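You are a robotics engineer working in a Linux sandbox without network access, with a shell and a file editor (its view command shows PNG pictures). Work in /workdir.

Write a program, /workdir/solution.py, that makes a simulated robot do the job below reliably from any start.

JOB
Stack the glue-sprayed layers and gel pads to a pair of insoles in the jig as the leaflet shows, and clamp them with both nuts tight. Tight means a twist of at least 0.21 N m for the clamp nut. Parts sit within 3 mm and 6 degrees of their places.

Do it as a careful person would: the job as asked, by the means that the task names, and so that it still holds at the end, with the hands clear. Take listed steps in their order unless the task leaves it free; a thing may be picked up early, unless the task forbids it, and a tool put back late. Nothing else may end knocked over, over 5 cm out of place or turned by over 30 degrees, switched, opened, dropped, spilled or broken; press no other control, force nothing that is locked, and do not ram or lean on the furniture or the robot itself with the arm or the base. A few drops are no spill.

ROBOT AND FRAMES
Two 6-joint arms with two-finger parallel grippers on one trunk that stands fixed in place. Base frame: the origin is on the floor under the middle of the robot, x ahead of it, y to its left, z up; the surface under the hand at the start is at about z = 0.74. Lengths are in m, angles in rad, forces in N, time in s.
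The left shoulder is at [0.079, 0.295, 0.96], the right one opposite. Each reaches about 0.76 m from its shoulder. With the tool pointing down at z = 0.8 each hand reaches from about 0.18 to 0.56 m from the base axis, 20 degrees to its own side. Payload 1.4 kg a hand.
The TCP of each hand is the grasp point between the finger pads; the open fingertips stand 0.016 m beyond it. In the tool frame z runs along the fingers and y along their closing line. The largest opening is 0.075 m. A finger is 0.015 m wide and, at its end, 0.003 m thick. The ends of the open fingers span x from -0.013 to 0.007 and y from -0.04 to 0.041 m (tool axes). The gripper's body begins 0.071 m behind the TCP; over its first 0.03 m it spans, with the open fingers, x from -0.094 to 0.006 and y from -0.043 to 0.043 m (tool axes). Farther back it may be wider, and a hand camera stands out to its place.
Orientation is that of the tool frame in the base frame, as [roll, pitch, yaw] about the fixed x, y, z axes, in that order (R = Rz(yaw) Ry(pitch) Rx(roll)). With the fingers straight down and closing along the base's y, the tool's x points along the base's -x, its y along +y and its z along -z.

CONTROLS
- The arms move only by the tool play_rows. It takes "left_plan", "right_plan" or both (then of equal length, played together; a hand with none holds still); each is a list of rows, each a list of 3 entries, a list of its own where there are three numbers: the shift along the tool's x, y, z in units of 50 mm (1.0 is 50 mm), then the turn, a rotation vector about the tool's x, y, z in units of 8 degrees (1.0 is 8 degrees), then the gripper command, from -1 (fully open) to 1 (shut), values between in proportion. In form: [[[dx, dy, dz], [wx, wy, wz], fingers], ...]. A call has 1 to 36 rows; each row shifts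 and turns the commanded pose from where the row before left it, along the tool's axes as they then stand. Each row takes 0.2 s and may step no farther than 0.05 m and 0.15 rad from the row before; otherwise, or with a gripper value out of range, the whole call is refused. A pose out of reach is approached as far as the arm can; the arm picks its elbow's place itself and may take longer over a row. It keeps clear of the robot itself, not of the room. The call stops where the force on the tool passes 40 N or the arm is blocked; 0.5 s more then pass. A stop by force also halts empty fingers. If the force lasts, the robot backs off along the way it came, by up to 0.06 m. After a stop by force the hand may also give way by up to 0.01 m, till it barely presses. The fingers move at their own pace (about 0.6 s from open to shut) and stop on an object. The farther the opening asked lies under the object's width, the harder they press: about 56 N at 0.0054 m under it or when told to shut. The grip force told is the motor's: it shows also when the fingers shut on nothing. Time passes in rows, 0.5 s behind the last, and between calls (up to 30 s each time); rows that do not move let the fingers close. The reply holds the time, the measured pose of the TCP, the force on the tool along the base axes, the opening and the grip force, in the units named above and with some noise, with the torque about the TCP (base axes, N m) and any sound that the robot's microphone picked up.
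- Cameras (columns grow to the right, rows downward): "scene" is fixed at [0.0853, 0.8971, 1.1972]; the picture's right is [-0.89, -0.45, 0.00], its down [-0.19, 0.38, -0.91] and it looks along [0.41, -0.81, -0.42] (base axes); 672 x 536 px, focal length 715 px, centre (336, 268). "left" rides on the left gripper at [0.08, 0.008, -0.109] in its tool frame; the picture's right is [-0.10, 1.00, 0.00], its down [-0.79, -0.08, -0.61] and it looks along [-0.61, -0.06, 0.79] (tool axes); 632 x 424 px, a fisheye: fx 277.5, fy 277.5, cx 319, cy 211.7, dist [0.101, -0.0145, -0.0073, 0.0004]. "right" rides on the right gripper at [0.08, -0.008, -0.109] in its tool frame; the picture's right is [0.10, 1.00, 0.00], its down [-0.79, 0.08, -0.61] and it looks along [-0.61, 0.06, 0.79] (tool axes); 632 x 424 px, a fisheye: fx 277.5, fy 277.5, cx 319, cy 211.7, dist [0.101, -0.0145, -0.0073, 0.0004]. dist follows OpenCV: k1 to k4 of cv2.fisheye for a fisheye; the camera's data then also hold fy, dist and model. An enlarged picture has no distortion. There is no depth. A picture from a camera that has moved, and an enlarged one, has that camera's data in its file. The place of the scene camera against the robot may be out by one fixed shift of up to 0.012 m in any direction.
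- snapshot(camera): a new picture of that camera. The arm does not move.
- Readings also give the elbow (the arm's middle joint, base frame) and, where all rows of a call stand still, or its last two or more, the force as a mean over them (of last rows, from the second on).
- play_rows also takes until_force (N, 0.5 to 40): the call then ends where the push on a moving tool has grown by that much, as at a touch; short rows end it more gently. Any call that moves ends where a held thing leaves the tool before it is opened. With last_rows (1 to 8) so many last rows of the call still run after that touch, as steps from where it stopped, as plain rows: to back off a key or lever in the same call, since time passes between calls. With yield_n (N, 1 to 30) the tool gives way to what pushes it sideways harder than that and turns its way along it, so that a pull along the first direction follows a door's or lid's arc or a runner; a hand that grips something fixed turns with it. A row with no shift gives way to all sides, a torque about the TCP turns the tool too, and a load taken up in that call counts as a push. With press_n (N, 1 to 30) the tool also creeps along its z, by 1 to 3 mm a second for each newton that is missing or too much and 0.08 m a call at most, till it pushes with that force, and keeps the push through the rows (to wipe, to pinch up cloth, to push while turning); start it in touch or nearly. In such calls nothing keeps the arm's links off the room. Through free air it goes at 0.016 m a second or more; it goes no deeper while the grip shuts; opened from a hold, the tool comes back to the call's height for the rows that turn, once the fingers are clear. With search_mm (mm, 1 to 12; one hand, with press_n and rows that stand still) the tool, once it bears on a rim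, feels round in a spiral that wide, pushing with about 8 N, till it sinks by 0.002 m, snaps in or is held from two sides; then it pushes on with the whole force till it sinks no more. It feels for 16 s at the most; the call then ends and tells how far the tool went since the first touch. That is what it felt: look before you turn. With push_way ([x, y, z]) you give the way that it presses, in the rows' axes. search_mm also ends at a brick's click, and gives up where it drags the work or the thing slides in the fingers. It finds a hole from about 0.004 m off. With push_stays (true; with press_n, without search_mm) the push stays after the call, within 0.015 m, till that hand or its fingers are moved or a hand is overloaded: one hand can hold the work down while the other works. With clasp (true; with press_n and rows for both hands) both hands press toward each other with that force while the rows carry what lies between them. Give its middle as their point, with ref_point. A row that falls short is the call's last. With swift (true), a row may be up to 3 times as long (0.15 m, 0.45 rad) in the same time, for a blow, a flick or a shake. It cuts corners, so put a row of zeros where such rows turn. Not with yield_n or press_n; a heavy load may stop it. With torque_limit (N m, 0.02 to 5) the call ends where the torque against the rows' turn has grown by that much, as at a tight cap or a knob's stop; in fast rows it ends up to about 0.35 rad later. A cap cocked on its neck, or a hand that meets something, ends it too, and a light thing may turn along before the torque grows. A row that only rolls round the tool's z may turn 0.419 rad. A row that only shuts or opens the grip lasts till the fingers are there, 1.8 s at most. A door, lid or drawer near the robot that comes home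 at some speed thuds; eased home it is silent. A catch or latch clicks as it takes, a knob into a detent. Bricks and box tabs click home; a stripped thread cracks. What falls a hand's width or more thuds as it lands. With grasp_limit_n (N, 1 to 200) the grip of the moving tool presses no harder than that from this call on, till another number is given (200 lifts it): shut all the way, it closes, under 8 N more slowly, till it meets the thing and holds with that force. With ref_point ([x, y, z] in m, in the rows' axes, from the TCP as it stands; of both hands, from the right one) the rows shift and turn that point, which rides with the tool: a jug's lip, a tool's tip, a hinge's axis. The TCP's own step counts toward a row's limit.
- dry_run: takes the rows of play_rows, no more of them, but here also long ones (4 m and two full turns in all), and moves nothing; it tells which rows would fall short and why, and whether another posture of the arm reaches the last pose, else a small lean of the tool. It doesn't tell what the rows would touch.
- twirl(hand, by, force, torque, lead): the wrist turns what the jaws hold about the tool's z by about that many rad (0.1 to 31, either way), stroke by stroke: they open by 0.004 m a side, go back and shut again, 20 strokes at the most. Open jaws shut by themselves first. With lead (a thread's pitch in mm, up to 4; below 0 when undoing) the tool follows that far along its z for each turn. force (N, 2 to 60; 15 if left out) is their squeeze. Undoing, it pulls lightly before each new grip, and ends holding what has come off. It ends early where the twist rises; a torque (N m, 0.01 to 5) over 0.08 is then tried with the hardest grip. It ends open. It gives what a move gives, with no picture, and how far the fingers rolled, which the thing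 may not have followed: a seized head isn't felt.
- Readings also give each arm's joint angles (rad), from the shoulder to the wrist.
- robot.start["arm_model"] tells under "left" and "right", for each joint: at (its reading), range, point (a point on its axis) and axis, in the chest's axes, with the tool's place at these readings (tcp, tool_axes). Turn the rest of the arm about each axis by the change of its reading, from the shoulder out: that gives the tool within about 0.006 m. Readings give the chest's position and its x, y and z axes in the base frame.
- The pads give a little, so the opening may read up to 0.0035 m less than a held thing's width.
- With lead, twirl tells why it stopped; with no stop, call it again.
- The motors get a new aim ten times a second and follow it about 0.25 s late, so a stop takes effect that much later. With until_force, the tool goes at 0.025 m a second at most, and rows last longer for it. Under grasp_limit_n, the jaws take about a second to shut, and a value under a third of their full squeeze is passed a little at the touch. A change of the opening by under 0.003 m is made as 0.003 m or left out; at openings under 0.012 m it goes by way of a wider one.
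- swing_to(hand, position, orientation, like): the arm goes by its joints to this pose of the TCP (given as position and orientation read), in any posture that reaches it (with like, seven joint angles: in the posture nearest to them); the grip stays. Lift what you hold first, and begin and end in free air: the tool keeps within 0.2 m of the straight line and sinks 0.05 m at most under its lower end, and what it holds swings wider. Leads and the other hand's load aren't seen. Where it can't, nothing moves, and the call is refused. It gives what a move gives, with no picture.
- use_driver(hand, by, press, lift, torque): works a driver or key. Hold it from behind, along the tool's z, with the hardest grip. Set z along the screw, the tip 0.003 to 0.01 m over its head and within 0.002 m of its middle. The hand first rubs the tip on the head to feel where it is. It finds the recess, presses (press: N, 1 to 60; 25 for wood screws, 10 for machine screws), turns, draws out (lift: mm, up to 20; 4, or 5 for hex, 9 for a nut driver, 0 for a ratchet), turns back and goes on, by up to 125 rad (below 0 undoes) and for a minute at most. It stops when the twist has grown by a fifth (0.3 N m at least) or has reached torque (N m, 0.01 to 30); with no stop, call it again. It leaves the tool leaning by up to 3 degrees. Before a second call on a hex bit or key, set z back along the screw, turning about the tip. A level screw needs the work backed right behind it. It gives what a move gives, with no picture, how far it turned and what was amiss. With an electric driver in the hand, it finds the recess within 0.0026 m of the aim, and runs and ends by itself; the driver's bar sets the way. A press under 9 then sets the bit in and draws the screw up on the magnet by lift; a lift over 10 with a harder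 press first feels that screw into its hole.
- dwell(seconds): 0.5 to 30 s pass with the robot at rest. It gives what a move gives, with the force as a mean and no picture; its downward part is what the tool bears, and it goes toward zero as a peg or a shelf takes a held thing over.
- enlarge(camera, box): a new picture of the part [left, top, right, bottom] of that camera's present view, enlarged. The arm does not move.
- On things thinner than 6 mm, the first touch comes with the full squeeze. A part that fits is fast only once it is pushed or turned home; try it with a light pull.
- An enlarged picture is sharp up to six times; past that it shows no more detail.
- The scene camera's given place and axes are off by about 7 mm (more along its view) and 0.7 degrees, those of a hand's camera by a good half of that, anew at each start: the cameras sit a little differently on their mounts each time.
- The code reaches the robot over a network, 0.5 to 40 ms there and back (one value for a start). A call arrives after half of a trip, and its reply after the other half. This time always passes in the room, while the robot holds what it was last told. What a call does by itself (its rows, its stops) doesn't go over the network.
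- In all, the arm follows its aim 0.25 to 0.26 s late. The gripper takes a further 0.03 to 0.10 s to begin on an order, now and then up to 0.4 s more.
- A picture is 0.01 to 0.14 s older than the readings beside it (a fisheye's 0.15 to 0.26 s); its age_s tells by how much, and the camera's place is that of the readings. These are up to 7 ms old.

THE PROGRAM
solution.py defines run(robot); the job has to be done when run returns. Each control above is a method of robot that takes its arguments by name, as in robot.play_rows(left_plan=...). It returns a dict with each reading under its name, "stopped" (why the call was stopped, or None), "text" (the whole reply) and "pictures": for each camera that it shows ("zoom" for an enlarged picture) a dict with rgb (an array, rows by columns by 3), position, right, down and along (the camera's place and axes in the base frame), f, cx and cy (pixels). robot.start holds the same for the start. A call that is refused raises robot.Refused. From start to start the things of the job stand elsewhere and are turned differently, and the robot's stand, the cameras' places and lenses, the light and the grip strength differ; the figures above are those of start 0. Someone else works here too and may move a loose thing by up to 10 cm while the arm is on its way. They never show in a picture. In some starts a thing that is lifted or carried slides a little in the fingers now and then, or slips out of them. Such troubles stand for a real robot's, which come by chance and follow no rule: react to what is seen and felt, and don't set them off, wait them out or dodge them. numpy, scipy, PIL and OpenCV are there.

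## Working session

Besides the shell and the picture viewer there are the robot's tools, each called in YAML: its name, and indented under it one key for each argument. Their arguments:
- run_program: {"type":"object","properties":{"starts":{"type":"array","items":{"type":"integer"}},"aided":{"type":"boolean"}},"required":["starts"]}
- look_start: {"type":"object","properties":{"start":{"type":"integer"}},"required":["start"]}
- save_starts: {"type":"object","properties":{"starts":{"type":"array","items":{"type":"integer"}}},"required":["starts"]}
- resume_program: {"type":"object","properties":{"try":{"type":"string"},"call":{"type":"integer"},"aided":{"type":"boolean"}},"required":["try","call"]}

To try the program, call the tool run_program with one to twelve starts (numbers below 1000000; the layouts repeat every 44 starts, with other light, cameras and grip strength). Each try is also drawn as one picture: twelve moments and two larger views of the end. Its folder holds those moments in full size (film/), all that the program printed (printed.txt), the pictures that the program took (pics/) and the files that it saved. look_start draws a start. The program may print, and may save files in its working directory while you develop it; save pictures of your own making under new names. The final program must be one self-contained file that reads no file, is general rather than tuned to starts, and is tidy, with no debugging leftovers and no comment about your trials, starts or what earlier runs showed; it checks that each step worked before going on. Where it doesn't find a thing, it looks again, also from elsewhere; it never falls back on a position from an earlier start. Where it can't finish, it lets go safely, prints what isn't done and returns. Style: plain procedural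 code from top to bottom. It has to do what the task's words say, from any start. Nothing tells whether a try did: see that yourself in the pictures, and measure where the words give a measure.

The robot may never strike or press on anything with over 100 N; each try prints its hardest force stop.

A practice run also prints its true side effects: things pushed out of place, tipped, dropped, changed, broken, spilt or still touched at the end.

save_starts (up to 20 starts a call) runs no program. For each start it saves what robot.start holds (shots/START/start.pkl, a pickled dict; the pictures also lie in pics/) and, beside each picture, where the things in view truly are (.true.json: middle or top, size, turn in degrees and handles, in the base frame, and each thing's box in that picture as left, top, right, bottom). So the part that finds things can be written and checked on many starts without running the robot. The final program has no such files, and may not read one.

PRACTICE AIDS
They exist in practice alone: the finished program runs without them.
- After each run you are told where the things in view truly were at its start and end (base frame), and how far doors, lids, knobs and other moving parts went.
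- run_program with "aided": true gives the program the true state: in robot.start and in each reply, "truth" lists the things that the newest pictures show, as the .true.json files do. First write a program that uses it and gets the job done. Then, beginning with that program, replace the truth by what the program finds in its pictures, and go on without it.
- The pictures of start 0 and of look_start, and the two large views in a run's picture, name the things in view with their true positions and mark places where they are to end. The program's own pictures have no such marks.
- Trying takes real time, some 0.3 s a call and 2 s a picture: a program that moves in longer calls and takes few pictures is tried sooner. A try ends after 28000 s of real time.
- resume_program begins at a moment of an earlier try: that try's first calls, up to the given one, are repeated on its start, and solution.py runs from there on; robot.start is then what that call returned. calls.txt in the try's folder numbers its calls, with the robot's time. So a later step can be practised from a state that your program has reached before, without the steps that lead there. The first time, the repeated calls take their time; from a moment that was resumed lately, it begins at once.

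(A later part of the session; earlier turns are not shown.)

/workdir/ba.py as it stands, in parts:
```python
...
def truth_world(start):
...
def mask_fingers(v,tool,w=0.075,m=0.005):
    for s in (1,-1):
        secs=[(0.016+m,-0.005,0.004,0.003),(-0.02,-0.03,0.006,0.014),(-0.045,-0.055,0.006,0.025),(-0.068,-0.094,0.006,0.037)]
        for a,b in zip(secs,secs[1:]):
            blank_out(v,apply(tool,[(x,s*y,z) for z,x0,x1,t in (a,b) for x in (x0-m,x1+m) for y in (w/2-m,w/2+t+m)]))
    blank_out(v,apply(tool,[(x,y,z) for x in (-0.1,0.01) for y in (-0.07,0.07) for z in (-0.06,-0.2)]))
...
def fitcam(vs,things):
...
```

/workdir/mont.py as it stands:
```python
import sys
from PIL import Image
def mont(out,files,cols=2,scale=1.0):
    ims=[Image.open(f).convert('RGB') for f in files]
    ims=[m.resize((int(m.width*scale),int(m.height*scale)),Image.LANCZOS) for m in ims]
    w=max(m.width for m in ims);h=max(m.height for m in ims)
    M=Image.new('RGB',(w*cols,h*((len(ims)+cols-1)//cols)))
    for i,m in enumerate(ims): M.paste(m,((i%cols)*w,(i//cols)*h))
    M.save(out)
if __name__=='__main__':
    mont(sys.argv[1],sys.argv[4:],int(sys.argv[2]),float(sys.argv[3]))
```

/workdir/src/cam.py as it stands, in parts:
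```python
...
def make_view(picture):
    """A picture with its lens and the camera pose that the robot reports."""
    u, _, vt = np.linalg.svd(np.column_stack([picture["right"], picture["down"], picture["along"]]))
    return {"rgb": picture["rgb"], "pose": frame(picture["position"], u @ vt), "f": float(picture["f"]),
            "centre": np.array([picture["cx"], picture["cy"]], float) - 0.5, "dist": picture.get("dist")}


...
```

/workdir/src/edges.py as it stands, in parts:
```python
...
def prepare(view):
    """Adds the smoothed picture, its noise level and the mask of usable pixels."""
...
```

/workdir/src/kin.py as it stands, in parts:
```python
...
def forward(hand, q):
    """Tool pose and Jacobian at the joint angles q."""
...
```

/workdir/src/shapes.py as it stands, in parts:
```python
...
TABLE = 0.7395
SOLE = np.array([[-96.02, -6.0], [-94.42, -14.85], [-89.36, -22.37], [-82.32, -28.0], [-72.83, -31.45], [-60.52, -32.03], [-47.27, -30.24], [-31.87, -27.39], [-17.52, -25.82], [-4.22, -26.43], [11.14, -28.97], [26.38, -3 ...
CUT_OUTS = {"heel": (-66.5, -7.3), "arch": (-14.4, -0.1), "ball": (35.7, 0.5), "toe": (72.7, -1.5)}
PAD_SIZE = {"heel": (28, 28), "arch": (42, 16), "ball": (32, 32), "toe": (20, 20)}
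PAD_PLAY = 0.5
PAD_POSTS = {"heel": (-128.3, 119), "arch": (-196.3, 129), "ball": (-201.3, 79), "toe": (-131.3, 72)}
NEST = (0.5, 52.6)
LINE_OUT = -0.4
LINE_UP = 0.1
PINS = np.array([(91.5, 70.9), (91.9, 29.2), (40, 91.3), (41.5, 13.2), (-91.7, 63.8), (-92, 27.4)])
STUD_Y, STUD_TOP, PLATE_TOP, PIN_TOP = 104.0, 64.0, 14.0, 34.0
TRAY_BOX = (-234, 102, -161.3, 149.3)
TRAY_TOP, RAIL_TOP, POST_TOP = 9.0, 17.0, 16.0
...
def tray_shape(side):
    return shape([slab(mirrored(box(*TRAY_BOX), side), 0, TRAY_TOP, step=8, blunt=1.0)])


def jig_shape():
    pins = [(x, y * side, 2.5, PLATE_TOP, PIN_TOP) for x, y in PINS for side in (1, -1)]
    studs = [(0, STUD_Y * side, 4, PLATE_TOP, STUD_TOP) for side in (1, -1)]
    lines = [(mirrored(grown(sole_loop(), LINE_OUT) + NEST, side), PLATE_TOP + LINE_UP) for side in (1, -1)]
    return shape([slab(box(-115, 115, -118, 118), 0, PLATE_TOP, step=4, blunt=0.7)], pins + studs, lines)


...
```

```bash
cd /workdir && cat src/edges.py dev.py ba.py /tmp/base.py; cat /tmp/ba.txt | tail -40
```

```text
# ---------------------------------------------------------------- model edges and what hides them

def model_edges(thing, eye):
    """Edge samples of a thing that face the eye, in its own frame.

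    Rows hold the point, the edge's direction, the way (m along z) to the twin rim, 1 for a printed line,
    and how blunt the edge is (m).
    """
    eye = apply(inverse(thing["pose"]), eye)
    rows = []

    def add(points, along, blunt, twin=0.0, printed=0.0):
        rows.append(np.column_stack([points, along, np.tile([twin, printed, blunt], (len(points), 1))]))

    for part in thing["shape"]["slabs"]:
        points, along, (z0, z1) = part["points"], part["along"], part["z"]
        facing = np.cross(eye - points, along)[:, 2] > 0
        for z, other in ((z1, z0), (z0, z1)):
            add(points[facing] + [0, 0, z], along[facing], part["blunt"], other - z)
            if (eye[2] - z) * (z - other) > 0:
                add(points[~facing] + [0, 0, z], along[~facing], part["blunt"])
    for x, y, radius, z0, z1 in thing["shape"]["rods"]:
        across = unit(np.array([y - eye[1], eye[0] - x, 0])) * radius
        axis = np.array([(x, y, z) for z in np.arange(z0 + 2 * MM, z1 - 4 * MM, 3 * MM)])
        add(np.vstack([axis + across, axis - across]), np.tile([0, 0, 1.0], (2 * len(axis), 1)), 0.5 * MM)
    for points, along in thing["shape"]["lines"]:
        add(points, along, 0.1 * MM, printed=1.0)
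    return np.vstack(rows)


def depth_inside(part, xy):
    """How far (m) points lie within the footprint of a slab."""
    cell = np.round((xy - part["corner"]) * 4 / MM).astype(int)
    rows, columns = part["depth"].shape
    return part["depth"][np.clip(cell[..., 1], 0, rows - 1), np.clip(cell[..., 0], 0, columns - 1)]


def hidden(points, eye, things):
    """Which points lie behind one of the things, seen from the eye."""
    out = np.zeros(len(points), bool)
    for thing in things:
        back = inverse(thing["pose"])
        p = apply(back, points)
        way = apply(back, eye) - p
        rise = np.where(np.abs(way[:, 2]) < 1e-6, 1e-6, way[:, 2])
        start = 0.7 * MM / np.linalg.norm(way, axis=1)
        for part in thing["shape"]["slabs"]:
            z0, z1 = part["z"]
            for z in np.linspace(z0, z1, 2 + int((z1 - z0) / (4 * MM))):
                t = (z - p[:, 2]) / rise
                k = np.flatnonzero((t > start) & (t < 1) & ~out)
                out[k] = depth_inside(part, p[k, :2] + t[k, None] * way[k, :2]) > 0.6 * MM
        for x, y, radius, z0, z1 in thing["shape"]["rods"]:
            to_rod = [x, y] - p[:, :2]
            t = np.sum(to_rod * way[:, :2], 1) / np.maximum(np.sum(way[:, :2] ** 2, 1), 1e-9)
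            t = np.clip(t, 0, np.maximum((z1 - p[:, 2]) / rise, 0))
            near = np.linalg.norm(to_rod - t[:, None] * way[:, :2], axis=1) < radius + 0.7 * MM
            out |= near & (t > 0) & (np.linalg.norm(to_rod, axis=1) > radius + 0.1 * MM)
    return out


def in_sight(view, points, things):
    free = sample(view["free"], project(view, points)[None])[0] > 250
    free[free] = ~hidden(points[free], view["pose"][:3, 3], things)
    return free


def visible_edges(view, things, names):
    """The edge samples of the named things that the view can show."""
    edges = [model_edges(things[name], view["pose"][:3, 3]) for name in names]
    points = np.vstack([apply(things[name]["pose"], rows[:, :3]) for name, rows in zip(names, edges)])
    seen = np.split(in_sight(view, points, things.values()), np.cumsum([len(rows) for rows in edges])[:-1])
    return {name: rows[keep] for name, rows, keep in zip(names, edges, seen)}


def blank_out(view, corners):
    """Marks the convex body with these corners (base frame) as hiding the view."""
    corners = apply(inverse(view["pose"]), corners)
    a, b = np.triu_indices(len(corners), 1)
    points = (corners[a] + np.linspace(0, 1, 7)[:, None, None] * (corners[b] - corners[a])).reshape(-1, 3)
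    points = points[points[:, 2] > 0.1 * np.linalg.norm(points, axis=1)]
    if len(points) > 2:
        cv2.fillConvexPoly(view["free"], cv2.convexHull(np.round(to_pixels(view, points)).astype(np.int32)), 0)


# ---------------------------------------------------------------- matching edges

def prepare(view):
    """Adds the smoothed picture, its noise level and the mask of usable pixels."""
    view["smooth"] = cv2.GaussianBlur(view["rgb"].astype(np.float32), (0, 0), 0.8)
    rows, columns = view["rgb"].shape[:2]
    view["free"] = np.zeros((rows, columns), np.uint8)
    view["free"][4:-4, 4:-4] = 255
    if view["dist"] is not None:
        v, u = np.ogrid[:rows, :columns]
        view["free"][np.hypot(u - view["centre"][0], v - view["centre"][1]) > 1.12 * view["f"]] = 0
    slope = np.linalg.norm(view["smooth"][::3, 1::3][:, :columns // 3] - view["smooth"][::3, ::3][:, :columns // 3], axis=2)
    view["noise"] = max(float(np.median(slope)), 0.4)
    return view


def edge_distances(view):
    """For eight edge directions, each pixel's distance to the nearest such edge."""
    if "distances" not in view:
        image = cv2.GaussianBlur(view["smooth"], (0, 0), 0.7)
        gain = 100 / (image.mean(2, keepdims=True) + 40)
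        dx, dy = cv2.Sobel(image, cv2.CV_32F, 1, 0) * gain, cv2.Sobel(image, cv2.CV_32F, 0, 1) * gain
        edge = cv2.Canny(dx.astype(np.int16), dy.astype(np.int16), 12, 26, L2gradient=True) > 0
        edge &= view["free"] > 0
        normal = 0.5 * np.arctan2(2 * (dx * dy).sum(2), (dx * dx - dy * dy).sum(2))
        sector = (normal / np.pi * 8 + 4) % 8
        view["distances"] = np.array([
            cv2.distanceTransform((~(edge & (np.abs((sector - k + 4) % 8 - 4) < 1.0))).astype(np.uint8), cv2.DIST_L2, 3)
            for k in range(8)])
    return view["distances"]


def match_scores(view, points, along, motions, width):
    """How well edge samples (base frame) lie on the picture's edges after each of the rigid motions."""
    T = (inverse(view["pose"]) @ motions).astype(np.float32)
    both = np.vstack([points, points + along * MM]).astype(np.float32)
    here, there = np.split(to_pixels(view, both @ T[:, :3, :3].transpose(0, 2, 1) + T[:, None, :3, 3]), 2, axis=1)
    sector = np.round(np.arctan2(*np.moveaxis(there - here, 2, 0)[::-1]) / np.pi * 8).astype(int) % 8
    rows, columns = view["free"].shape
    u = np.clip(np.round(here[..., 0]), 0, columns - 1).astype(int)
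    v = np.clip(np.round(here[..., 1]), 0, rows - 1).astype(int)
    closeness = 1 / (1 + (edge_distances(view)[sector, v, u] / width) ** 2)
    return np.where(view["free"][v, u] > 0, closeness, 0.3).mean(1)


def motions_about(pivot, steps):
    """Rigid motions from steps (shift and turn in the axes of the pivot frame)."""
    M = np.tile(np.eye(4), (len(steps), 1, 1))
    M[:, :3, :3] = Rotation.from_rotvec(steps[:, 3:]).as_matrix()
    M[:, :3, 3] = steps[:, :3]
    return pivot @ M @ inverse(pivot)


def search(views, things, names, pivot, spread, tries=1200):
    """The common rigid motion of the named things, within the spread, that best fits the views."""
    random = np.random.default_rng(0)
    samples = []
    for view in views:
        edges = visible_edges(view, things, names)
        points = np.vstack([apply(things[name]["pose"], rows[:, :3]) for name, rows in edges.items()])
        along = np.vstack([rows[:, 3:6] @ things[name]["pose"][:3, :3].T for name, rows in edges.items()])
        if len(points) >= 10:
            nearness = 1 / np.linalg.norm(points - view["pose"][:3, 3], axis=1)
            pick = random.choice(len(points), min(len(points), 260), replace=False, p=nearness / nearness.sum())
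            samples.append((view, points[pick], along[pick]))
    if not samples:
        return np.eye(4), 0.0
    spread = np.asarray(spread, float)
    steps = np.vstack([np.zeros(6), random.uniform(-1, 1, (tries, 6)) * spread])
    scatter = 1.3 * tries ** (-1 / np.count_nonzero(spread))
    for width, keep in ((8, 40), (6, 25), (4, 15), (3, 8), (2, 5), (1.5, 3), (1.5, 1)):
        motions = motions_about(pivot, steps)
        scores = np.average([match_scores(*s, motions, width) for s in samples], 0, [len(s[1]) for s in samples])
        best = steps[np.argsort(-scores)[:keep]]
        noise = random.normal(size=(400, 6)) * random.uniform(0.2, 1, (400, 1))
        steps = np.vstack([best, best[np.arange(400) % keep] + noise * spread * scatter])
        scatter *= 0.65
    return motions_about(pivot, best)[0], float(scores.max())


def find_edges(view, pixels, normals, line_width, reach):
    """Offset (px) along each normal to the likeliest edge or printed line (width > 0), and whether there is one."""
    steps = np.arange(-reach - 5, reach + 5.1, 0.5)
    line = pixels[:, None] + steps[:, None] * normals[:, None]
    sideways = normals[:, None, ::-1] * [1.2, -1.2]
    profile = sum(sample(view["smooth"], line + k * sideways) for k in (-1, 0, 1)) / 3
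    middle = np.arange(8, len(steps) - 8)
    slope = np.linalg.norm(profile[:, middle + 1] - profile[:, middle - 1], axis=2)
    grey, flank = profile.mean(2), np.clip(np.round(1.3 * line_width), 3, 8).astype(int)[:, None]
    trough = np.minimum(*[np.take_along_axis(grey, middle + k * flank, 1) for k in (-1, 1)]) - grey[:, middle]
    strength = np.where(line_width[:, None] > 0, 2 * trough, slope)
    strength = (strength[:, :-2] + 2 * strength[:, 1:-1] + strength[:, 2:]) / 4
    before, here, after = strength[:, :-2], strength[:, 1:-1], strength[:, 2:]
    peak = (here > before) & (here >= after) & (here > 0.8 + 1.5 * view["noise"])
    score = np.where(peak, np.sqrt(np.abs(here)) / (1 + (steps[10:-10] / (0.6 * reach)) ** 2), 0)
    k = np.arange(len(pixels)), score.argmax(1)
    shift = 0.25 * (after[k] - before[k]) / np.maximum(2 * here[k] - before[k] - after[k], 1e-6)
    return steps[10:-10][k[1]] + np.clip(shift, -0.5, 0.5), score[k] > 0


def measure(view, pose, rows, reach):
    """Matches edge samples of a thing at a pose.

    Returns their points, the gradient of the offset by a point's shift, the offsets (NaN: no edge) and their spread.
    """
    points = apply(pose, rows[:, :3])
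    pixels = project(view, points)
    gradient = (project(view, points[:, None] + 1e-5 * np.eye(3)) - pixels[:, None]) / 1e-5
    normals = unit(np.einsum("nk,nkj->nj", rows[:, 3:6] @ pose[:3, :3].T, gradient))[:, ::-1] * [1, -1]
    gradient = np.einsum("nkj,nj->nk", gradient, normals)
    scale = np.linalg.norm(gradient, axis=1)
    line_width = rows[:, 7] * 0.8 * MM * np.linalg.norm(np.cross(gradient, pose[:3, 2]), axis=1)
    offset, found = find_edges(view, pixels, normals, line_width, reach)
    twin = gradient @ pose[:3, 2] * rows[:, 6]
    twin = np.where(np.abs(twin) < 3.5, twin, 0)
    spread = np.sqrt(0.25 + (0.6 * twin) ** 2 + (scale * rows[:, 8]) ** 2)
    return points, gradient, np.where(found, offset - twin / 2, np.nan), spread
import json,pickle,glob,sys,os,time
from PIL import Image
_here=os.path.dirname(os.path.abspath(__file__))
for _f in open(_here+'/src/order.txt').read().split():
    exec(compile(open(f'{_here}/src/{_f}.py').read(),f'{_here}/src/{_f}.py','exec'))
np.set_printoptions(precision=3,suppress=True,linewidth=170)
def loadpic(f):
    d=json.load(open(f.replace('.png','.json')));d['rgb']=np.array(Image.open(f).convert('RGB'));return d
def loadview(f): return make_view(loadpic(f))
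def save(f,m): Image.fromarray(np.clip(m,0,255).astype('u1')).save(f if '/' in f else _here+'/pics/'+f)
def tile(ims,cols):
    h=max(m.shape[0] for m in ims);w=max(m.shape[1] for m in ims)
    M=np.zeros((h*((len(ims)+cols-1)//cols),w*cols,3),'u1')
    for i,m in enumerate(ims):
        if m.ndim==2: m=np.dstack([m]*3)
        M[i//cols*h:i//cols*h+m.shape[0],i%cols*w:i%cols*w+m.shape[1]]=np.clip(m,0,255)
    return M
def ortho(v,T,x0,x1,y0,y1,res,grid=0.01):
    X,Y=np.meshgrid(np.arange(x0,x1,res),np.arange(y1,y0,-res))
    m=np.clip(sample(v['rgb'],project(v,apply(T,np.stack([X,Y,X*0],-1))))*1.3,0,255).astype('u1')
    if grid:
        for x in np.arange(np.ceil(x0/grid),x1/grid):
            for y in np.arange(np.ceil(y0/grid),y1/grid):
                cv2.circle(m,(int(round((x*grid-x0)/res)),int(round((y1-y*grid)/res))),1 if (x%5 or y%5) else 2,(0,255,255) if (x%5 or y%5) else (255,0,0),-1)
    return m
from dev import *
import dev
def truth_world(start):
    T=json.load(open(f'shots/{start}/pics/000_scene.true.json'))['things']
    th={'jig':dict(shape=jig_shape(),pose=flat(*T[0]['centre'][:2],TABLE,(T[0]['yaw']+90)*DEG))}
    for h,k in (('left',1),('right',9)):
        s=SIDE[h];L=np.array([t['centre'] for t in T[k:k+3]])
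        F=flat(*L.mean(0)[:2],TABLE,np.arctan2(*((L[2]-L[0])*s)[[1,0]])-np.pi/2)
        th[h+' tray']=dict(shape=tray_shape(s),pose=F)
        for kind in THICK: th[h+' '+kind]=dict(shape=part_shape(kind,s),pose=F@tray_place(kind,s))
    return th
def mask_fingers(v,tool,w=0.075,m=0.005):
    for s in (1,-1):
        secs=[(0.016+m,-0.005,0.004,0.003),(-0.02,-0.03,0.006,0.014),(-0.045,-0.055,0.006,0.025),(-0.068,-0.094,0.006,0.037)]
        for a,b in zip(secs,secs[1:]):
            blank_out(v,apply(tool,[(x,s*y,z) for z,x0,x1,t in (a,b) for x in (x0-m,x1+m) for y in (w/2-m,w/2+t+m)]))
    blank_out(v,apply(tool,[(x,y,z) for x in (-0.1,0.01) for y in (-0.07,0.07) for z in (-0.06,-0.2)]))
def draw(v,things,names=None,scale=1):
    m=cv2.resize(np.clip(v['rgb']*1.3,0,255).astype('u1'),None,fx=scale,fy=scale,interpolation=cv2.INTER_CUBIC)
    fr=cv2.resize(v['free'],None,fx=scale,fy=scale,interpolation=cv2.INTER_NEAREST);m[fr==0,2]=np.clip(m[fr==0,2].astype(int)+50,0,255)
    for n,rows in visible_edges(v,things,names or list(things)).items():
        if not len(rows): continue
        P,g,o,s=measure(v,things[n]['pose'],rows,3)
        for p,oo,ss in zip(project(v,P),o,s):
            x,y=np.round((p+0.5)*scale-0.5).astype(int)
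            m[y:y+1+(scale>1),x:x+1+(scale>1)]=(0,255,0) if abs(oo)<2*ss else (255,0,0)
    return m
def fitcam(vs,things):
    for reach in (8,5,3,3):
        A=[];b=[]
        c=vs[0]['pose'][:3,3]
        for v in vs:
            for n,rows in visible_edges(v,things,list(things)).items():
                if not len(rows): continue
                P,g,o,s=measure(v,things[n]['pose'],rows,reach);k=~np.isnan(o)
                A.append((-np.hstack([g,np.cross(P-c,g)])/s[:,None])[k]);b.append((o/s)[k])
        A=np.vstack(A);b=np.concatenate(b);x=np.zeros(6)
        for it in range(10):
            w=1/(1+((b-A@x)/max(1,reach*0.7**it))**2)**2
            x=np.linalg.solve(A.T@(A*w[:,None]),A.T@(w*b))
        T=displaced(vs[0]['pose'],x)
        for v in vs: v['pose']=T
    return np.mean(np.abs(b-A@x)<2)
if __name__=='__main__':
    things=truth_world(4)
    log,pics=pickle.load(open('runs/006_start4/log.pkl','rb'))
    ims=[];out=[]
    for h,q,a,b,qc in pics:
        tool=forward(h,q)[0]
        v=prepare(make_view(a));z=prepare(make_view(b));mask_fingers(v,tool);mask_fingers(z,tool)
        T0=v['pose'];t=time.time()
        for sp in (1,0.3):
            M,sc=search([v],things,list(things),frame(v['pose'][:3,3]),np.array([.012,.012,.012,.1,.1,.08])*sp,3000)
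            v['pose']=inverse(M)@v['pose']
        t1=time.time();fr=fitcam([v],things);t2=time.time();z['pose']=v['pose']
        d=difference(v['pose']@inverse(T0)@tool,tool)
        print(h,q,'%.2f %.2f'%(sc,fr),np.round(d[:3]*1000,1),np.round(d[3:]/DEG,2),'%.1f %.1f'%(t1-t,t2-t1))
        ims.append(draw(v,things));out.append((h,q,qc,T0,v,z))
    print(inverse(tool)@T0)
    save('a.png',tile(ims[:12],3))
    for o in out:
        o[4].pop('distances')
    pickle.dump(out,open('/tmp/views4.pkl','wb'))
import pickle,time
np.set_printoptions(precision=4,suppress=True,linewidth=170)
CMD={}
def rows_to(h,q1,g=-1,step=0.03):
    q0=CMD[h]
    n=1
    while True:
        Ts=[forward(h,q0+(q1-q0)*k/n)[0] for k in range(n+1)]
        D=[inverse(a)@b for a,b in zip(Ts,Ts[1:])]
        if max(np.linalg.norm(d[:3,3]) for d in D)<step and max(np.linalg.norm(turn_vector(d[:3,:3])) for d in D)<0.14: break
        n+=1
    CMD[h]=q1
    return [[(d[:3,3]/0.05).tolist(),(turn_vector(d[:3,:3])/(8*DEG)).tolist(),g] for d in D]
def begin(robot):
    home={}
    for h in HANDS:
        T=frame((0.3,0.33*SIDE[h],0.95),pointing(0,0))
        r=robot.swing_to(hand=h,position=T[:3,3].tolist(),orientation=Rotation.from_matrix(T[:3,:3]).as_euler('xyz').tolist())
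        home[h]=CMD[h]=solve_arm(h,T)
    return home
5 87154 0.9559515340661358 0.13658032193827088
3 86699 0.9711876722914913 0.12280881921766368
3 86746 0.971088004057824 0.1216761604553499
3 86749 0.9711696964806511 0.12180974749082601
lens [-0.12  -0.127 -0.078  0.     0.     0.   ] dz [0.832 0.963 0.86  0.758 0.71 ]
[[-95.75, -6.01], [-94.35, -14.82], [-89.33, -22.34], [-82.32, -28.01], [-72.84, -31.49], [-60.52, -32.11], [-47.26, -30.32], [-31.86, -27.45], [-17.52, -25.88], [-4.23, -26.48], [11.13, -29.01], [26.37, -32.23], [41.92, -34.8], [54.08, -34.83], [66.03, -32.26], [79.62, -26.82], [87.69, -21.31], [92.92, -14.42], [95.44, -6.1], [95.4, 2.84], [91.32, 12.08], [84.45, 19.16], [74.53, 25.97], [63.47, 30.89], [50.5, 34.09], [37.17, 35.12], [23.85, 34.18], [8.45, 31.37], [-7.78, 27.25], [-23.94, 23.0], [-40.35, 19.73], [-54.8, 18.44], [-70.33, 16.86], [-81.02, 13.5], [-89.22, 7.59], [-93.7, 1.43]]
[-95.8  -35.12] [95.8  35.12]
NEST [ 0.223 52.151]
PINS [[ 91.009  70.792]
 [ 91.369  29.074]
 [ 39.595  91.247]
 [ 41.179  13.313]
 [-91.544  63.344]
 [-91.698  27.16 ]]
STUD_Y 103.11234431203032
LINE_OUT -0.5766924732713582
LINE_UP 0.7895724697219704
TRAY_BOX [-233.529  101.464 -160.321  149.214]
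TRAY_TOP 9.00708239868313
PAD_PLAY 0.3851101020131642
CUT_OUTS {'heel': array([-66.373,  -7.355]), 'arch': array([-14.383,  -0.151]), 'ball': array([35.637,  0.56 ]), 'toe': array([72.681, -1.499])}
THICK {'board': np.float64(2.999999976166345), 'foam': np.float64(4.999999940400594), 'cover': np.float64(2.9999999569764095), 'block': np.float64(14.00000033035905), 'heel': np.float64(4.99999946782167), 'arch': np.float64(4.99999946782167), 'ball': np.float64(4.99999946782167), 'toe': np.float64(4.99999946782167)}
board [0.16 0.42 0.02] foam [-0.02  0.45 -0.  ] cover [-0.04  0.48 -0.01] block [0.   0.14 0.02] heel [-0.13  0.42 -0.08] arch [-0.17  0.42 -0.01] ball [-0.16  0.41 -0.14] toe [-0.12  0.39 -0.18] 
board [ 0.11  0.09 -0.03] foam [ 0.15  0.11 -0.02] cover [ 0.25  0.15 -0.04] block [ 0.   -0.08 -0.09] heel [ 0.16  0.14 -0.08] arch [0.05 0.19 0.02] ball [ 0.03  0.15 -0.13] toe [ 0.07  0.12 -0.13] 
board [ 0.24  0.17 -0.02] foam [ 0.14  0.19 -0.03] cover [ 0.21  0.19 -0.03] block [ 0.14 -0.03 -0.02] heel [0.11 0.18 0.16] arch [ 0.11  0.21 -0.09] ball [0.08 0.22 0.19] toe [0.05 0.17 0.22] 
board [ 0.16 -0.19 -0.07] foam [ 0.28 -0.15 -0.06] cover [ 0.38 -0.13 -0.05] block [ 0.07 -0.24 -0.15] heel [ 0.35 -0.06 -0.12] arch [0.27 0.02 0.  ] ball [ 0.21 -0.   -0.05] toe [ 0.24 -0.05 -0.08] 
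pin gap [np.float64(3.882634998422199), np.float64(3.720368027029939), np.float64(4.0012767804782525), np.float64(4.111736263945206), np.float64(4.376453489196811), np.float64(3.722271715074173)]
```

View /workdir/start0/pics/000_scene.png

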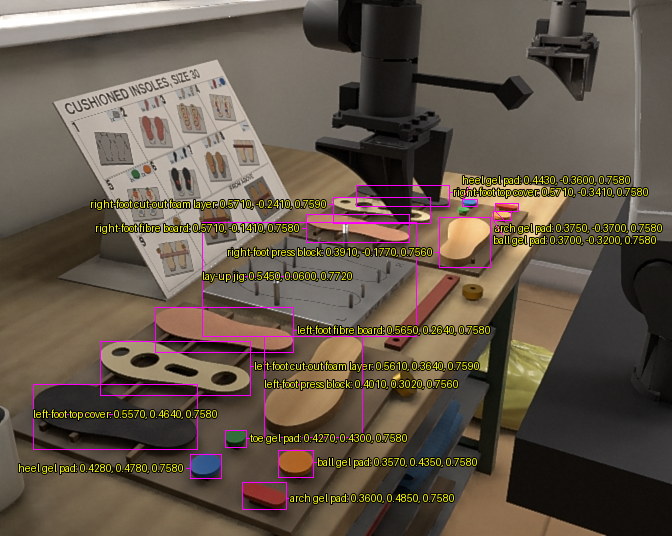

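```bash
cd /workdir && ls runs/007_start4/pics | head -5; ls runs/007_start4/pics | wc -l; ls runs/007_start4; python mont.py pics/a.png 2 1 start0/pics/000_left.png start0/pics/000_right.png shots/1/pics/000_left.png shots/1/pics/000_right.png; cat /tmp/t.py; python -c "
import json;print(json.dumps(json.load(open('shots/0/pics/000_scene.true.json')))[:2500])"
```

```text
000_left.json
000_left.png
000_right.json
000_right.png
000_scene.json
274
calls.txt
film
film.png
log.pkl
pics
printed.txt
solution.py
def run(robot):
    pics=[]
    home=begin(robot)
    def go(h,q,g=-1): return robot.play_rows(**{h+'_plan':rows_to(h,q,g)})
    def snap(h,tag,zoom=None):
        time.sleep(0.7)
        r=robot.snapshot(camera=h)
        a=r['pictures'][h]
        b=robot.enlarge(camera=h,box=zoom)['pictures']['zoom'] if zoom else None
        if not pics: print(r.keys())
        r=robot.dwell(seconds=0.5)
        pics.append((h,read_joints(r,h),a,b,CMD[h],tag,r[h+'_gripper_width']))
    h='left'
    q0=solve_arm(h,frame((0.46,0.28,0.86),pointing(0,0.0)))
    go(h,q0)
    for j in range(6):
        for s in (1,0.5,0,-0.5,-1,-0.5,0,0.5):
            go(h,q0+np.eye(6)[j]*s*[.05,.07,.07,.1,.1,.15][j]); snap(h,('play',j,s))
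    for h in HANDS:
      s=SIDE[h]
      for P,hd,tl in [((0.44,0.0,0.88),0,10),((0.5,0.04,0.86),-60,10),((0.5,0.12,0.88),-90,0),((0.36,0.0,0.85),0,0),((0.45,0.045,0.82),0,15),((0.52,0.045,0.82),0,25),((0.57,0.045,0.83),-50,30),((0.48,0.3,0.88),0,0),((0.54,0.22,0.86),80,0),((0.53,0.36,0.86),-80,0),((0.4,0.36,0.86),0,0),((0.54,0.3,0.81),0,25),((0.59,0.3,0.83),0,28),((0.42,0.4,0.8),0,15),((0.35,0.19,0.86),0,0),((0.35,0.19,0.81),0,0),((0.3,0.1,0.95),0,0)]:
        P=(P[0],0.01+s*P[1],P[2])
        q=solve_arm(h,frame(P,pointing(s*hd*DEG,tl*DEG)))
        if q is None: print('no',h,P); continue
        r=go(h,q); snap(h,('tour',),[176,10,456,290])
      go(h,solve_arm(h,frame((0.5,0.03*s,0.83),pointing(0,0.4))))
      for g in (-1,-0.5,0,0.5,1):
        robot.play_rows(**{h+'_plan':[[[0,0,0],[0,0,0],g]]*3}); snap(h,('finger',g),[220,130,420,330])
      go(h,home[h])
    pickle.dump(pics,open('log.pkl','wb'))
{"time_s": 0.0, "things": [{"name": "lay-up jig", "centre": [0.545, 0.06, 0.772], "size": [0.236, 0.23, 0.064], "yaw": -90.0, "tilt": 0, "foot_top_z": [0.74, 0.803], "box": [202, 222, 416, 336]}, {"name": "left-foot fibre board", "centre": [0.565, 0.264, 0.758], "size": [0.07, 0.192, 0.003], "yaw": -88.0, "tilt": 0, "foot_top_z": [0.757, 0.76], "box": [155, 307, 293, 352]}, {"name": "left-foot cut-out foam layer", "centre": [0.561, 0.364, 0.759], "size": [0.07, 0.192, 0.005], "yaw": -88.0, "tilt": 0, "foot_top_z": [0.757, 0.762], "box": [100, 341, 250, 395]}, {"name": "left-foot top cover", "centre": [0.557, 0.464, 0.758], "size": [0.07, 0.192, 0.003], "yaw": -88.0, "tilt": 0, "foot_top_z": [0.757, 0.76], "box": [33, 384, 197, 449]}, {"name": "left-foot press block", "centre": [0.401, 0.302, 0.756], "size": [0.07, 0.192, 0.014], "yaw": 2.0, "tilt": 0, "foot_top_z": [0.749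, 0.763], "box": [264, 336, 362, 437]}, {"name": "heel gel pad", "centre": [0.428, 0.478, 0.758], "size": [0.028, 0.028, 0.005], "yaw": -88.0, "tilt": 0, "foot_top_z": [0.756, 0.761], "box": [190, 454, 221, 478]}, {"name": "arch gel pad", "centre": [0.36, 0.485, 0.758], "size": [0.016, 0.042, 0.005], "yaw": -88.0, "tilt": 0, "foot_top_z": [0.756, 0.761], "box": [242, 482, 286, 509]}, {"name": "ball gel pad", "centre": [0.357, 0.435, 0.758], "size": [0.032, 0.032, 0.005], "yaw": -88.0, "tilt": 0, "foot_top_z": [0.756, 0.761], "box": [278, 450, 313, 477]}, {"name": "toe gel pad", "centre": [0.427, 0.43, 0.758], "size": [0.02, 0.02, 0.005], "yaw": -88.0, "tilt": 0, "foot_top_z": [0.756, 0.761], "box": [225, 430, 246, 447]}, {"name": "right-foot fibre board", "centre": [0.571, -0.141, 0.758], "size": [0.07, 0.192, 0.003], "yaw": -90.0, "tilt": 0, "foot_top_z": [0.757, 0.76], "box": [306, 214, 409, 242]}, {"name": "right-foot cut-out foam layer", "centre": [0.571, -0.241, 0.759], "size": [0.07, 0.192, 0.005], "yaw": -90.0, "tilt": 0, "foot_top_z": [0.757, 0.762], "box": [333, 197, 430, 223]}, {"name": "right-foot top cover", "centre": [0.571, -0.341, 0.758], "size": [0.07, 0.192, 0.003], "yaw": -90.0, "tilt": 0, "foot_top_z": [0.757, 0.76], "box": [356, 185, 449, 206]}, {"name": "right-foot press block", "centre": [0.391, -0.177, 0.756], "size": [0.07, 0.192, 0.014], "yaw": -170.0, "tilt": 0, "foot_top_z": [0.749, 0.763], "box": [439, 217, 490, 267]}, {"name": "heel gel pad", "centre": [0.443, -0.36, 0.758], "size": [0.028, 0.028, 0.005], "yaw": -90.0, "tilt": 0, "foot_top_z": [0.756, 0.761], "
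```

View /workdir/pics/a.png

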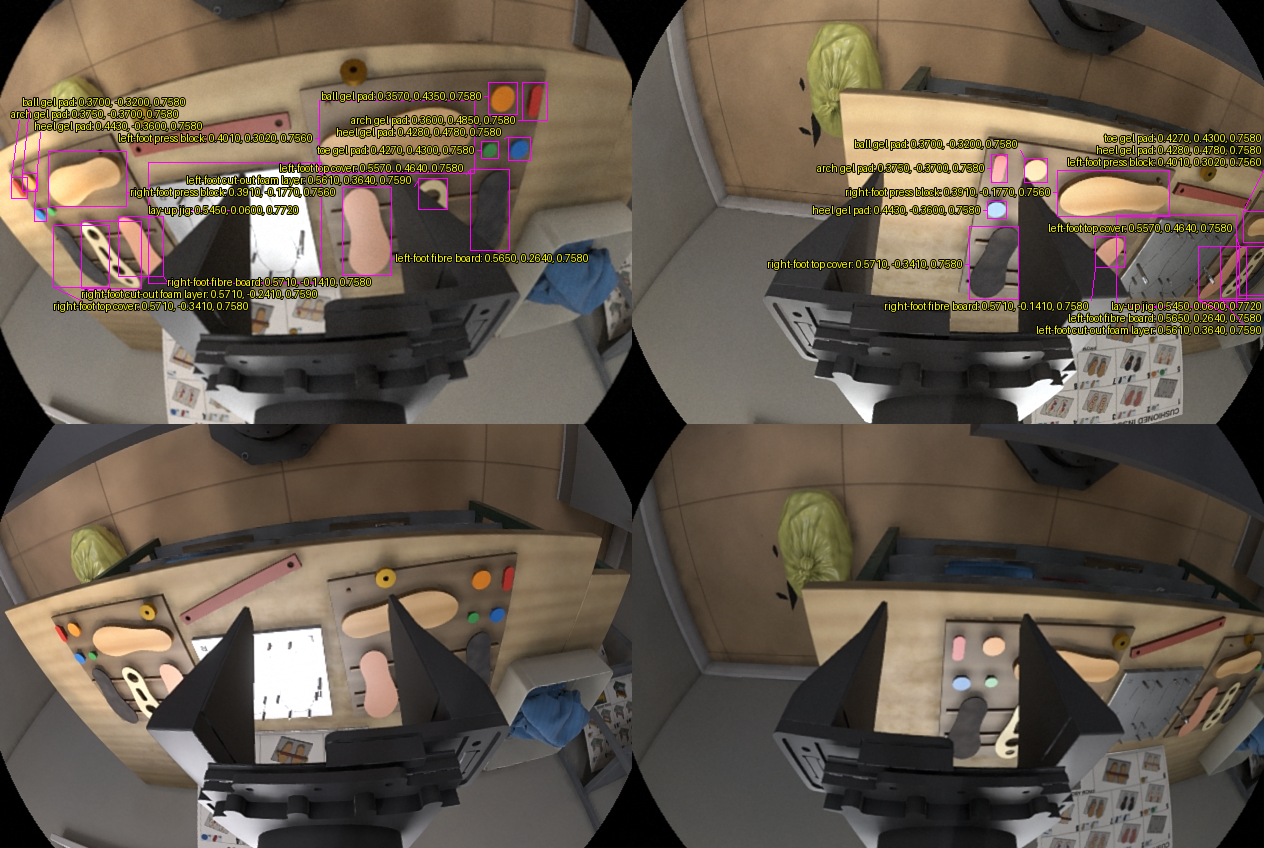

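```bash
cd /workdir && cat /tmp/b.py; ls -la /tmp/*.pkl /tmp/*.py
```

```text
import sys;sys.path.insert(0,'/workdir')
from ba import *
from scipy.spatial import cKDTree
import scipy.sparse as sp
G=dev.__dict__
# resample sole to 36 control points
if len(G['SOLE'])<30:
    L=sole_loop();t=unit(np.roll(L,-1,0)-np.roll(L,1,0));ds=np.linalg.norm(np.roll(L,-1,0)-L,axis=1)+22*np.linalg.norm(np.roll(t,-1,0)-t,axis=1)
    c=np.r_[0,np.cumsum(ds)];G['SOLE']=L[np.searchsorted(c,np.arange(36)*c[-1]/36)]
S0=G['SOLE'].copy();N=unit(np.roll(S0,-1,0)-np.roll(S0,1,0))[:,::-1]*[1,-1]
names=['NEST','PINS','STUD_Y','LINE_OUT','LINE_UP','TRAY_BOX','TRAY_TOP','PAD_PLAY']
def pack():
    return np.concatenate([np.zeros(len(S0))]+[np.ravel(G[n]) for n in names]+[np.ravel(list(G['CUT_OUTS'].values())),[G['THICK'][k] for k in ('board','foam','cover','block','heel')]]).astype(float)
shapes0={n:np.shape(G[n]) for n in names}
def unpack(p):
    G['SOLE']=S0+N*p[:len(S0),None];i=len(S0)
    for n in names:
        k=int(np.prod(shapes0[n]));G[n]=p[i:i+k].reshape(shapes0[n])+0;i+=k
    for k in G['CUT_OUTS']: G['CUT_OUTS'][k]=p[i:i+2]+0;i+=2
    for k in ('board','foam','cover','block'): G['THICK'][k]=p[i];i+=1
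    for k in PAD_SIZE: G['THICK'][k]=p[i]
def allshapes():
    d={'jig':jig_shape()}
    for h in HANDS:
        d[h+' tray']=tray_shape(SIDE[h])
        for k in THICK: d[h+' '+k]=part_shape(k,SIDE[h])
    return d
def sig(s): return np.concatenate([np.r_[p['points'].ravel(),p['z']] for p in s['slabs']]+[s['rods'].ravel()]+[l[0].ravel() for l in s['lines']])
p=pack();NP=len(p)
W={st:truth_world(st) for st in (4,10)}
V=[]
for st in (4,10):
    for o in pickle.load(open(f'/tmp/views{st}.pkl','rb')):
        if o['tag'][0]!='tour': continue
        o['st']=st;o['vs']=[prepare(make_view(q)) for q in o['pics']]
        for v in o['vs']: mask_fingers(v,forward(o['h'],o['q'])[0],o['w']);v['pose']=o['pose'];v['smooth']=v['smooth']
        V.append(o)
tn=list(W[4]);zk=['board','foam','cover','block','pad']
iz=NP;il=iz+5;it=il+6;iv=it+2*3*len(tn);NT=iv+6*len(V)
lens=np.zeros(6);dz=np.zeros(5)
for reach in (5,3,3,3):
    unpack(p);base=allshapes();pert={n:[] for n in tn}
    for j in range(NP):
        unpack(p+0.002*np.eye(NP)[j])
        for n,s in allshapes().items():
            a,b=sig(s),sig(base[n])
            if len(a)==len(b) and np.abs(a-b).max()>1e-9:
                for q in s['slabs']: q.pop('depth')
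                pert[n].append((j,s))
    unpack(p)
    for st in W:
        for n in tn: W[st][n]['shape']=base[n]
    As=[];bs=[]
    for k,o in enumerate(V):
        th=W[o['st']];c=o['vs'][0]['pose'][:3,3]
        E=[visible_edges(v,th,tn) for v in o['vs']]
        for ti,n in enumerate(tn):
            if not sum(len(e[n]) for e in E): continue
            full=model_edges(th[n],c);tree=cKDTree(full[:,:3]);D=[]
            for j,s in pert[n]:
                f2=model_edges(dict(shape=s,pose=th[n]['pose']),c)
                if len(f2)==len(full):
                    d=(f2[:,:3]-full[:,:3])/0.002
                    if np.abs(d).max()<0.01: D.append((j,d@th[n]['pose'][:3,:3].T))
            for v,e in zip(o['vs'],E):
                rows=e[n]
                if not len(rows): continue
                P,g,off,s=measure(v,th[n]['pose'],rows,reach);ok=~np.isnan(off)&((rows[:,6]==0)|(np.abs(g[:,2]*rows[:,6])>6))
                P,g,off,s,rows=P[ok],g[ok],off[ok],s[ok],rows[ok]
                if not len(rows): continue
                A=np.zeros((len(P),NT));idx=tree.query(rows[:,:3])[1]
                for j,d in D: A[:,j]=np.sum(g*d[idx],1)
                A[:,iv+6*k:iv+6*k+6]=-np.hstack([g,np.cross(P-c,g)])*MM
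                j=it+3*(ti+len(tn)*(o['st']==10));A[:,j:j+2]=g[:,:2]*MM;A[:,j+2]=np.cross(P-th[n]['pose'][:3,3],g)[:,2]*0.01
                kind=n.split()[-1];kind='pad' if kind in PAD_SIZE else kind
                if kind in zk: A[:,iz+zk.index(kind)]=g[:,2]*MM
                px=project(v,P);nr=unit(project(v,P+1e-5*rows[:,3:6]@th[n]['pose'][:3,:3].T)-px)[:,::-1]*[1,-1]
                j=il+3*(v['dist'] is None);A[:,j:j+2]=nr;A[:,j+2]=np.sum(nr*(px-v['centre']),1)*0.001
                As.append(sp.csr_matrix(A/s[:,None]));bs.append(off/s)
    A=sp.vstack(As).tocsr();b=np.concatenate(bs);x=np.zeros(NT)
    H0=np.eye(NT)*1.0;g0=np.zeros(NT)
    H0[il+3:il+6,il+3:il+6]+=np.eye(3)*1e6
    H0[NP-5:NP,NP-5:NP]+=np.eye(5)*1e9
    # gauge: sole bbox centred, no net rotation; pitch of layers 100 mm
    def bb(pp):
        unpack(pp);L=sole_loop();return np.r_[L.max(0)+L.min(0),np.ptp(L[:,0])-191.6]
    r=bb(p);Jb=np.array([(bb(p+0.01*np.eye(NP)[j])-r)/0.01 for j in range(NP)]).T;unpack(p)
    H0[:NP,:NP]+=1e8*Jb.T@Jb;g0[:NP]-=1e8*Jb.T@r
    for itn in range(8):
        w=1/(1+((b-A@x)/max(1,reach*0.7**itn))**2)**2
        Aw=A.multiply(w[:,None]).tocsr()
        x=np.linalg.solve((A.T@Aw).toarray()+H0,Aw.T@b+g0)
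    r=b-A@x;print(reach,len(b),np.mean(np.abs(r)<2),np.median(np.abs(r))*0.6,flush=True)
    p=p+x[:NP];lens+=x[il:it];dz+=x[iz:il]
    for k,o in enumerate(V):
        T=displaced(o['vs'][0]['pose'],x[iv+6*k:iv+6*k+6]*MM)
        for v in o['vs']:
            j=il+3*(v['dist'] is None);v['pose']=T;v['centre']=v['centre']+x[j:j+2];v['f']*=1+0.001*x[j+2]
    for st in W:
        for ti,n in enumerate(tn):
            j=it+3*(ti+len(tn)*(st==10));kind=n.split()[-1];kind='pad' if kind in PAD_SIZE else kind
            W[st][n]['pose']=displaced(W[st][n]['pose'],np.r_[x[j:j+2]*MM,x[iz+zk.index(kind)]*MM if kind in zk else 0,0,0,x[j+2]*0.01])
unpack(p)
print('lens',lens,'dz',dz)
print(np.round(G['SOLE'],2).tolist());L=sole_loop();print(L.min(0),L.max(0))
for n in names+['CUT_OUTS','THICK']: print(n,G[n])
for st in W:
    for h in HANDS:
        for k in THICK:
            d=difference(inverse(W[st][h+' tray']['pose'])@W[st][h+' '+k]['pose'],tray_place(k,SIDE[h]));print(k,np.round([d[0]*1000,d[1]*1000*SIDE[h],d[5]/DEG*SIDE[h]],2),end=' ')
        print()
print('pin gap',[np.linalg.norm(L+G['NEST']-q,axis=1).min() for q in G['PINS']])
base=allshapes()
for st in W:
    for n in tn: W[st][n]['shape']=base[n]
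pickle.dump(W,open('/tmp/W.pkl','wb'))

ims=[]
for z in (14,31,34,64):
    acc=[]
    for o in V:
        v=o['vs'][1];J=W[o['st']]['jig']['pose']
        if np.linalg.norm((v['pose']-J)[:2,3])>0.23: continue
        X,Y=np.meshgrid(np.arange(-.12,.12,.00025),np.arange(.12,0,-.00025))
        for s in (1,-1):
            px=project(v,apply(J,np.stack([X,Y*s,X*0+z*MM],-1)))
            m=sample(v['smooth'].mean(2),px);m=np.hypot(cv2.Sobel(m,-1,1,0),cv2.Sobel(m,-1,0,1));m[sample(v['free'],px)<255]=np.nan;acc.append(np.minimum(m,50))
    m=np.nan_to_num(np.nanmean(acc,0))*9;m=np.dstack([np.clip(m,0,255).astype('u1')]*3)
    for x,y in list(G['PINS'])+[(0,G['STUD_Y'])]: cv2.circle(m,(int(round((x+120)*4)),int(round((120-y)*4))),1,(255,0,0),-1)
    ims.append(m)
save('a.png',tile(ims,2))
pickle.dump([(o['st'],o['vs'][0]['pose']) for o in V],open('/tmp/poses.pkl','wb'))
-rw-r--r-- 1 agent agent  25233301 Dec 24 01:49 /tmp/W.pkl
-rw-r--r-- 1 agent agent       765 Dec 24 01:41 /tmp/a.py
-rw-r--r-- 1 agent agent      6905 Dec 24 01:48 /tmp/b.py
-rw-r--r-- 1 agent agent       804 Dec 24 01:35 /tmp/base.py
-rw-r--r-- 1 agent agent       418 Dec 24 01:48 /tmp/c.py
-rw-r--r-- 1 agent agent     10946 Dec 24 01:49 /tmp/poses.pkl
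-rw-r--r-- 1 agent agent      1634 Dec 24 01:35 /tmp/t.py
-rw-r--r-- 1 agent agent 124787352 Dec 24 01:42 /tmp/views10.pkl
-rw-r--r-- 1 agent agent 124787352 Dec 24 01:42 /tmp/views4.pkl
```

```bash
cd /workdir && export OMP_NUM_THREADS=1 OPENBLAS_NUM_THREADS=1 && python - <<'E'
import re
s=open('src/shapes.py').read()
sole=[l for l in open('/tmp/ba.txt') if l.startswith('[[-95')][0].strip()
s=re.sub(r'SOLE = np.array\(.*\)\n','SOLE = np.array('+sole+')\n',s,1)
s=re.sub(r'CUT_OUTS = .*\n','CUT_OUTS = {"heel": (-66.37, -7.36), "arch": (-14.38, -0.15), "ball": (35.64, 0.56), "toe": (72.68, -1.5)}\n',s,1)
s=s.replace('PAD_PLAY = 0.5','PAD_PLAY = 0.4').replace('NEST = (0.5, 52.6)','NEST = (0.2, 52.15)').replace('LINE_OUT = -0.4','LINE_OUT = -0.58').replace('LINE_UP = 0.1\n','').replace('PLATE_TOP + LINE_UP','PLATE_TOP')
s=re.sub(r'PINS = .*\n','PINS = np.array([(91.0, 70.8), (91.4, 29.1), (39.6, 91.25), (41.2, 13.3), (-91.5, 63.3), (-91.7, 27.2)])\n',s,1)
s=s.replace('= 104.0, 64.0','= 103.1, 64.0').replace('(-234, 102, -161.3, 149.3)','(-233.6, 101.4, -160.5, 149.1)')
s=s.replace('0, PLATE_TOP, step=4','0, PLATE_TOP - 0.8, step=4').replace('0, TRAY_TOP, step=8','0, TRAY_TOP - 0.8, step=8')
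open('src/shapes.py','w').write(s)
s=open('src/cam.py').read()
s=s.replace('''"centre": np.array([picture["cx"], picture["cy"]], float) - 0.5, "dist": picture.get("dist")}''','''"centre": np.array([picture["cx"], picture["cy"]]) - (0.5 if dist is None else 0.62), "dist": dist}''').replace('''    return {"rgb"''','''    dist = picture.get("dist")
    return {"rgb"''')
open('src/cam.py','w').write(s)
E
cat > /tmp/refit.py <<'E'
import sys;sys.path.insert(0,'/workdir')
from ba import *
W=pickle.load(open('/tmp/W.pkl','rb'))
out=[]
for st in (4,10):
    th=truth_world(st)
    for n in th:
        T=W[st][n]['pose'].copy();T[2,3]=th[n]['pose'][2,3];th[n]['pose']=T
    for o in pickle.load(open(f'/tmp/views{st}.pkl','rb')):
        vs=[prepare(make_view(q)) for q in o['pics'] if q is not None]
        for v in vs: mask_fingers(v,forward(o['h'],o['q'])[0],o['w']);v['pose']=o['pose']
        fr=fitcam(vs,th)
        out.append(dict(st=st,h=o['h'],q=o['q'],qc=o['qc'],T0=o['T0'],pose=vs[0]['pose'],tag=o['tag'],w=o['w'],fr=fr))
    print(st,np.round([o['fr'] for o in out if o['st']==st],2))
pickle.dump(out,open('/tmp/armdata.pkl','wb'))
E
time python /tmp/refit.py
```

```text
4 [0.98 0.98 0.98 0.98 0.98 0.98 0.98 0.98 0.97 0.98 0.98 0.98 0.98 0.98 0.98 0.98 0.98 0.98 0.98 0.98 0.98 0.98 0.98 0.98 0.98 0.98 0.98 0.98 0.98 0.98 0.98 0.98 0.98
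 0.98 0.98 0.98 0.98 0.97 0.98 0.98 0.97 0.98 0.98 0.98 0.98 0.98 0.98 0.98 0.99 0.99 0.99 0.98 0.99 0.99 0.96 0.98 0.99 0.98 0.96 0.97 0.98 0.96 0.98 0.97 0.98 0.98
 0.99 0.98 0.98 0.98 0.97 0.98 0.98 0.98 0.98 0.95 0.98 0.99 0.99 0.98 0.97 0.97 0.96 0.97 0.97 0.98 0.97 0.97 0.97 0.97 0.97]
10 [0.98 0.98 0.98 0.98 0.98 0.98 0.98 0.98 0.97 0.97 0.97 0.98 0.98 0.98 0.98 0.97 0.98 0.97 0.98 0.98 0.98 0.98 0.97 0.98 0.98 0.98 0.98 0.98 0.98 0.98 0.98 0.99 0.97
 0.98 0.98 0.97 0.98 0.97 0.98 0.98 0.97 0.97 0.98 0.97 0.98 0.97 0.98 0.97 0.98 0.99 0.97 0.97 0.98 0.98 0.96 0.98 0.99 0.99 0.98 0.97 0.98 0.96 0.97 0.96 0.98 0.98
 0.98 0.98 0.98 0.98 0.98 0.99 0.97 0.98 0.98 0.97 0.98 0.99 0.99 0.98 0.97 0.98 0.96 0.96 0.95 0.97 0.98 0.98 0.98 0.98 0.98]<stdin>:4: DeprecationWarning: 'count' is passed as positional argument
<stdin>:5: DeprecationWarning: 'count' is passed as positional argument
<stdin>:7: DeprecationWarning: 'count' is passed as positional argument

real	0m29.755s
user	0m29.370s
sys	0m0.312s
```

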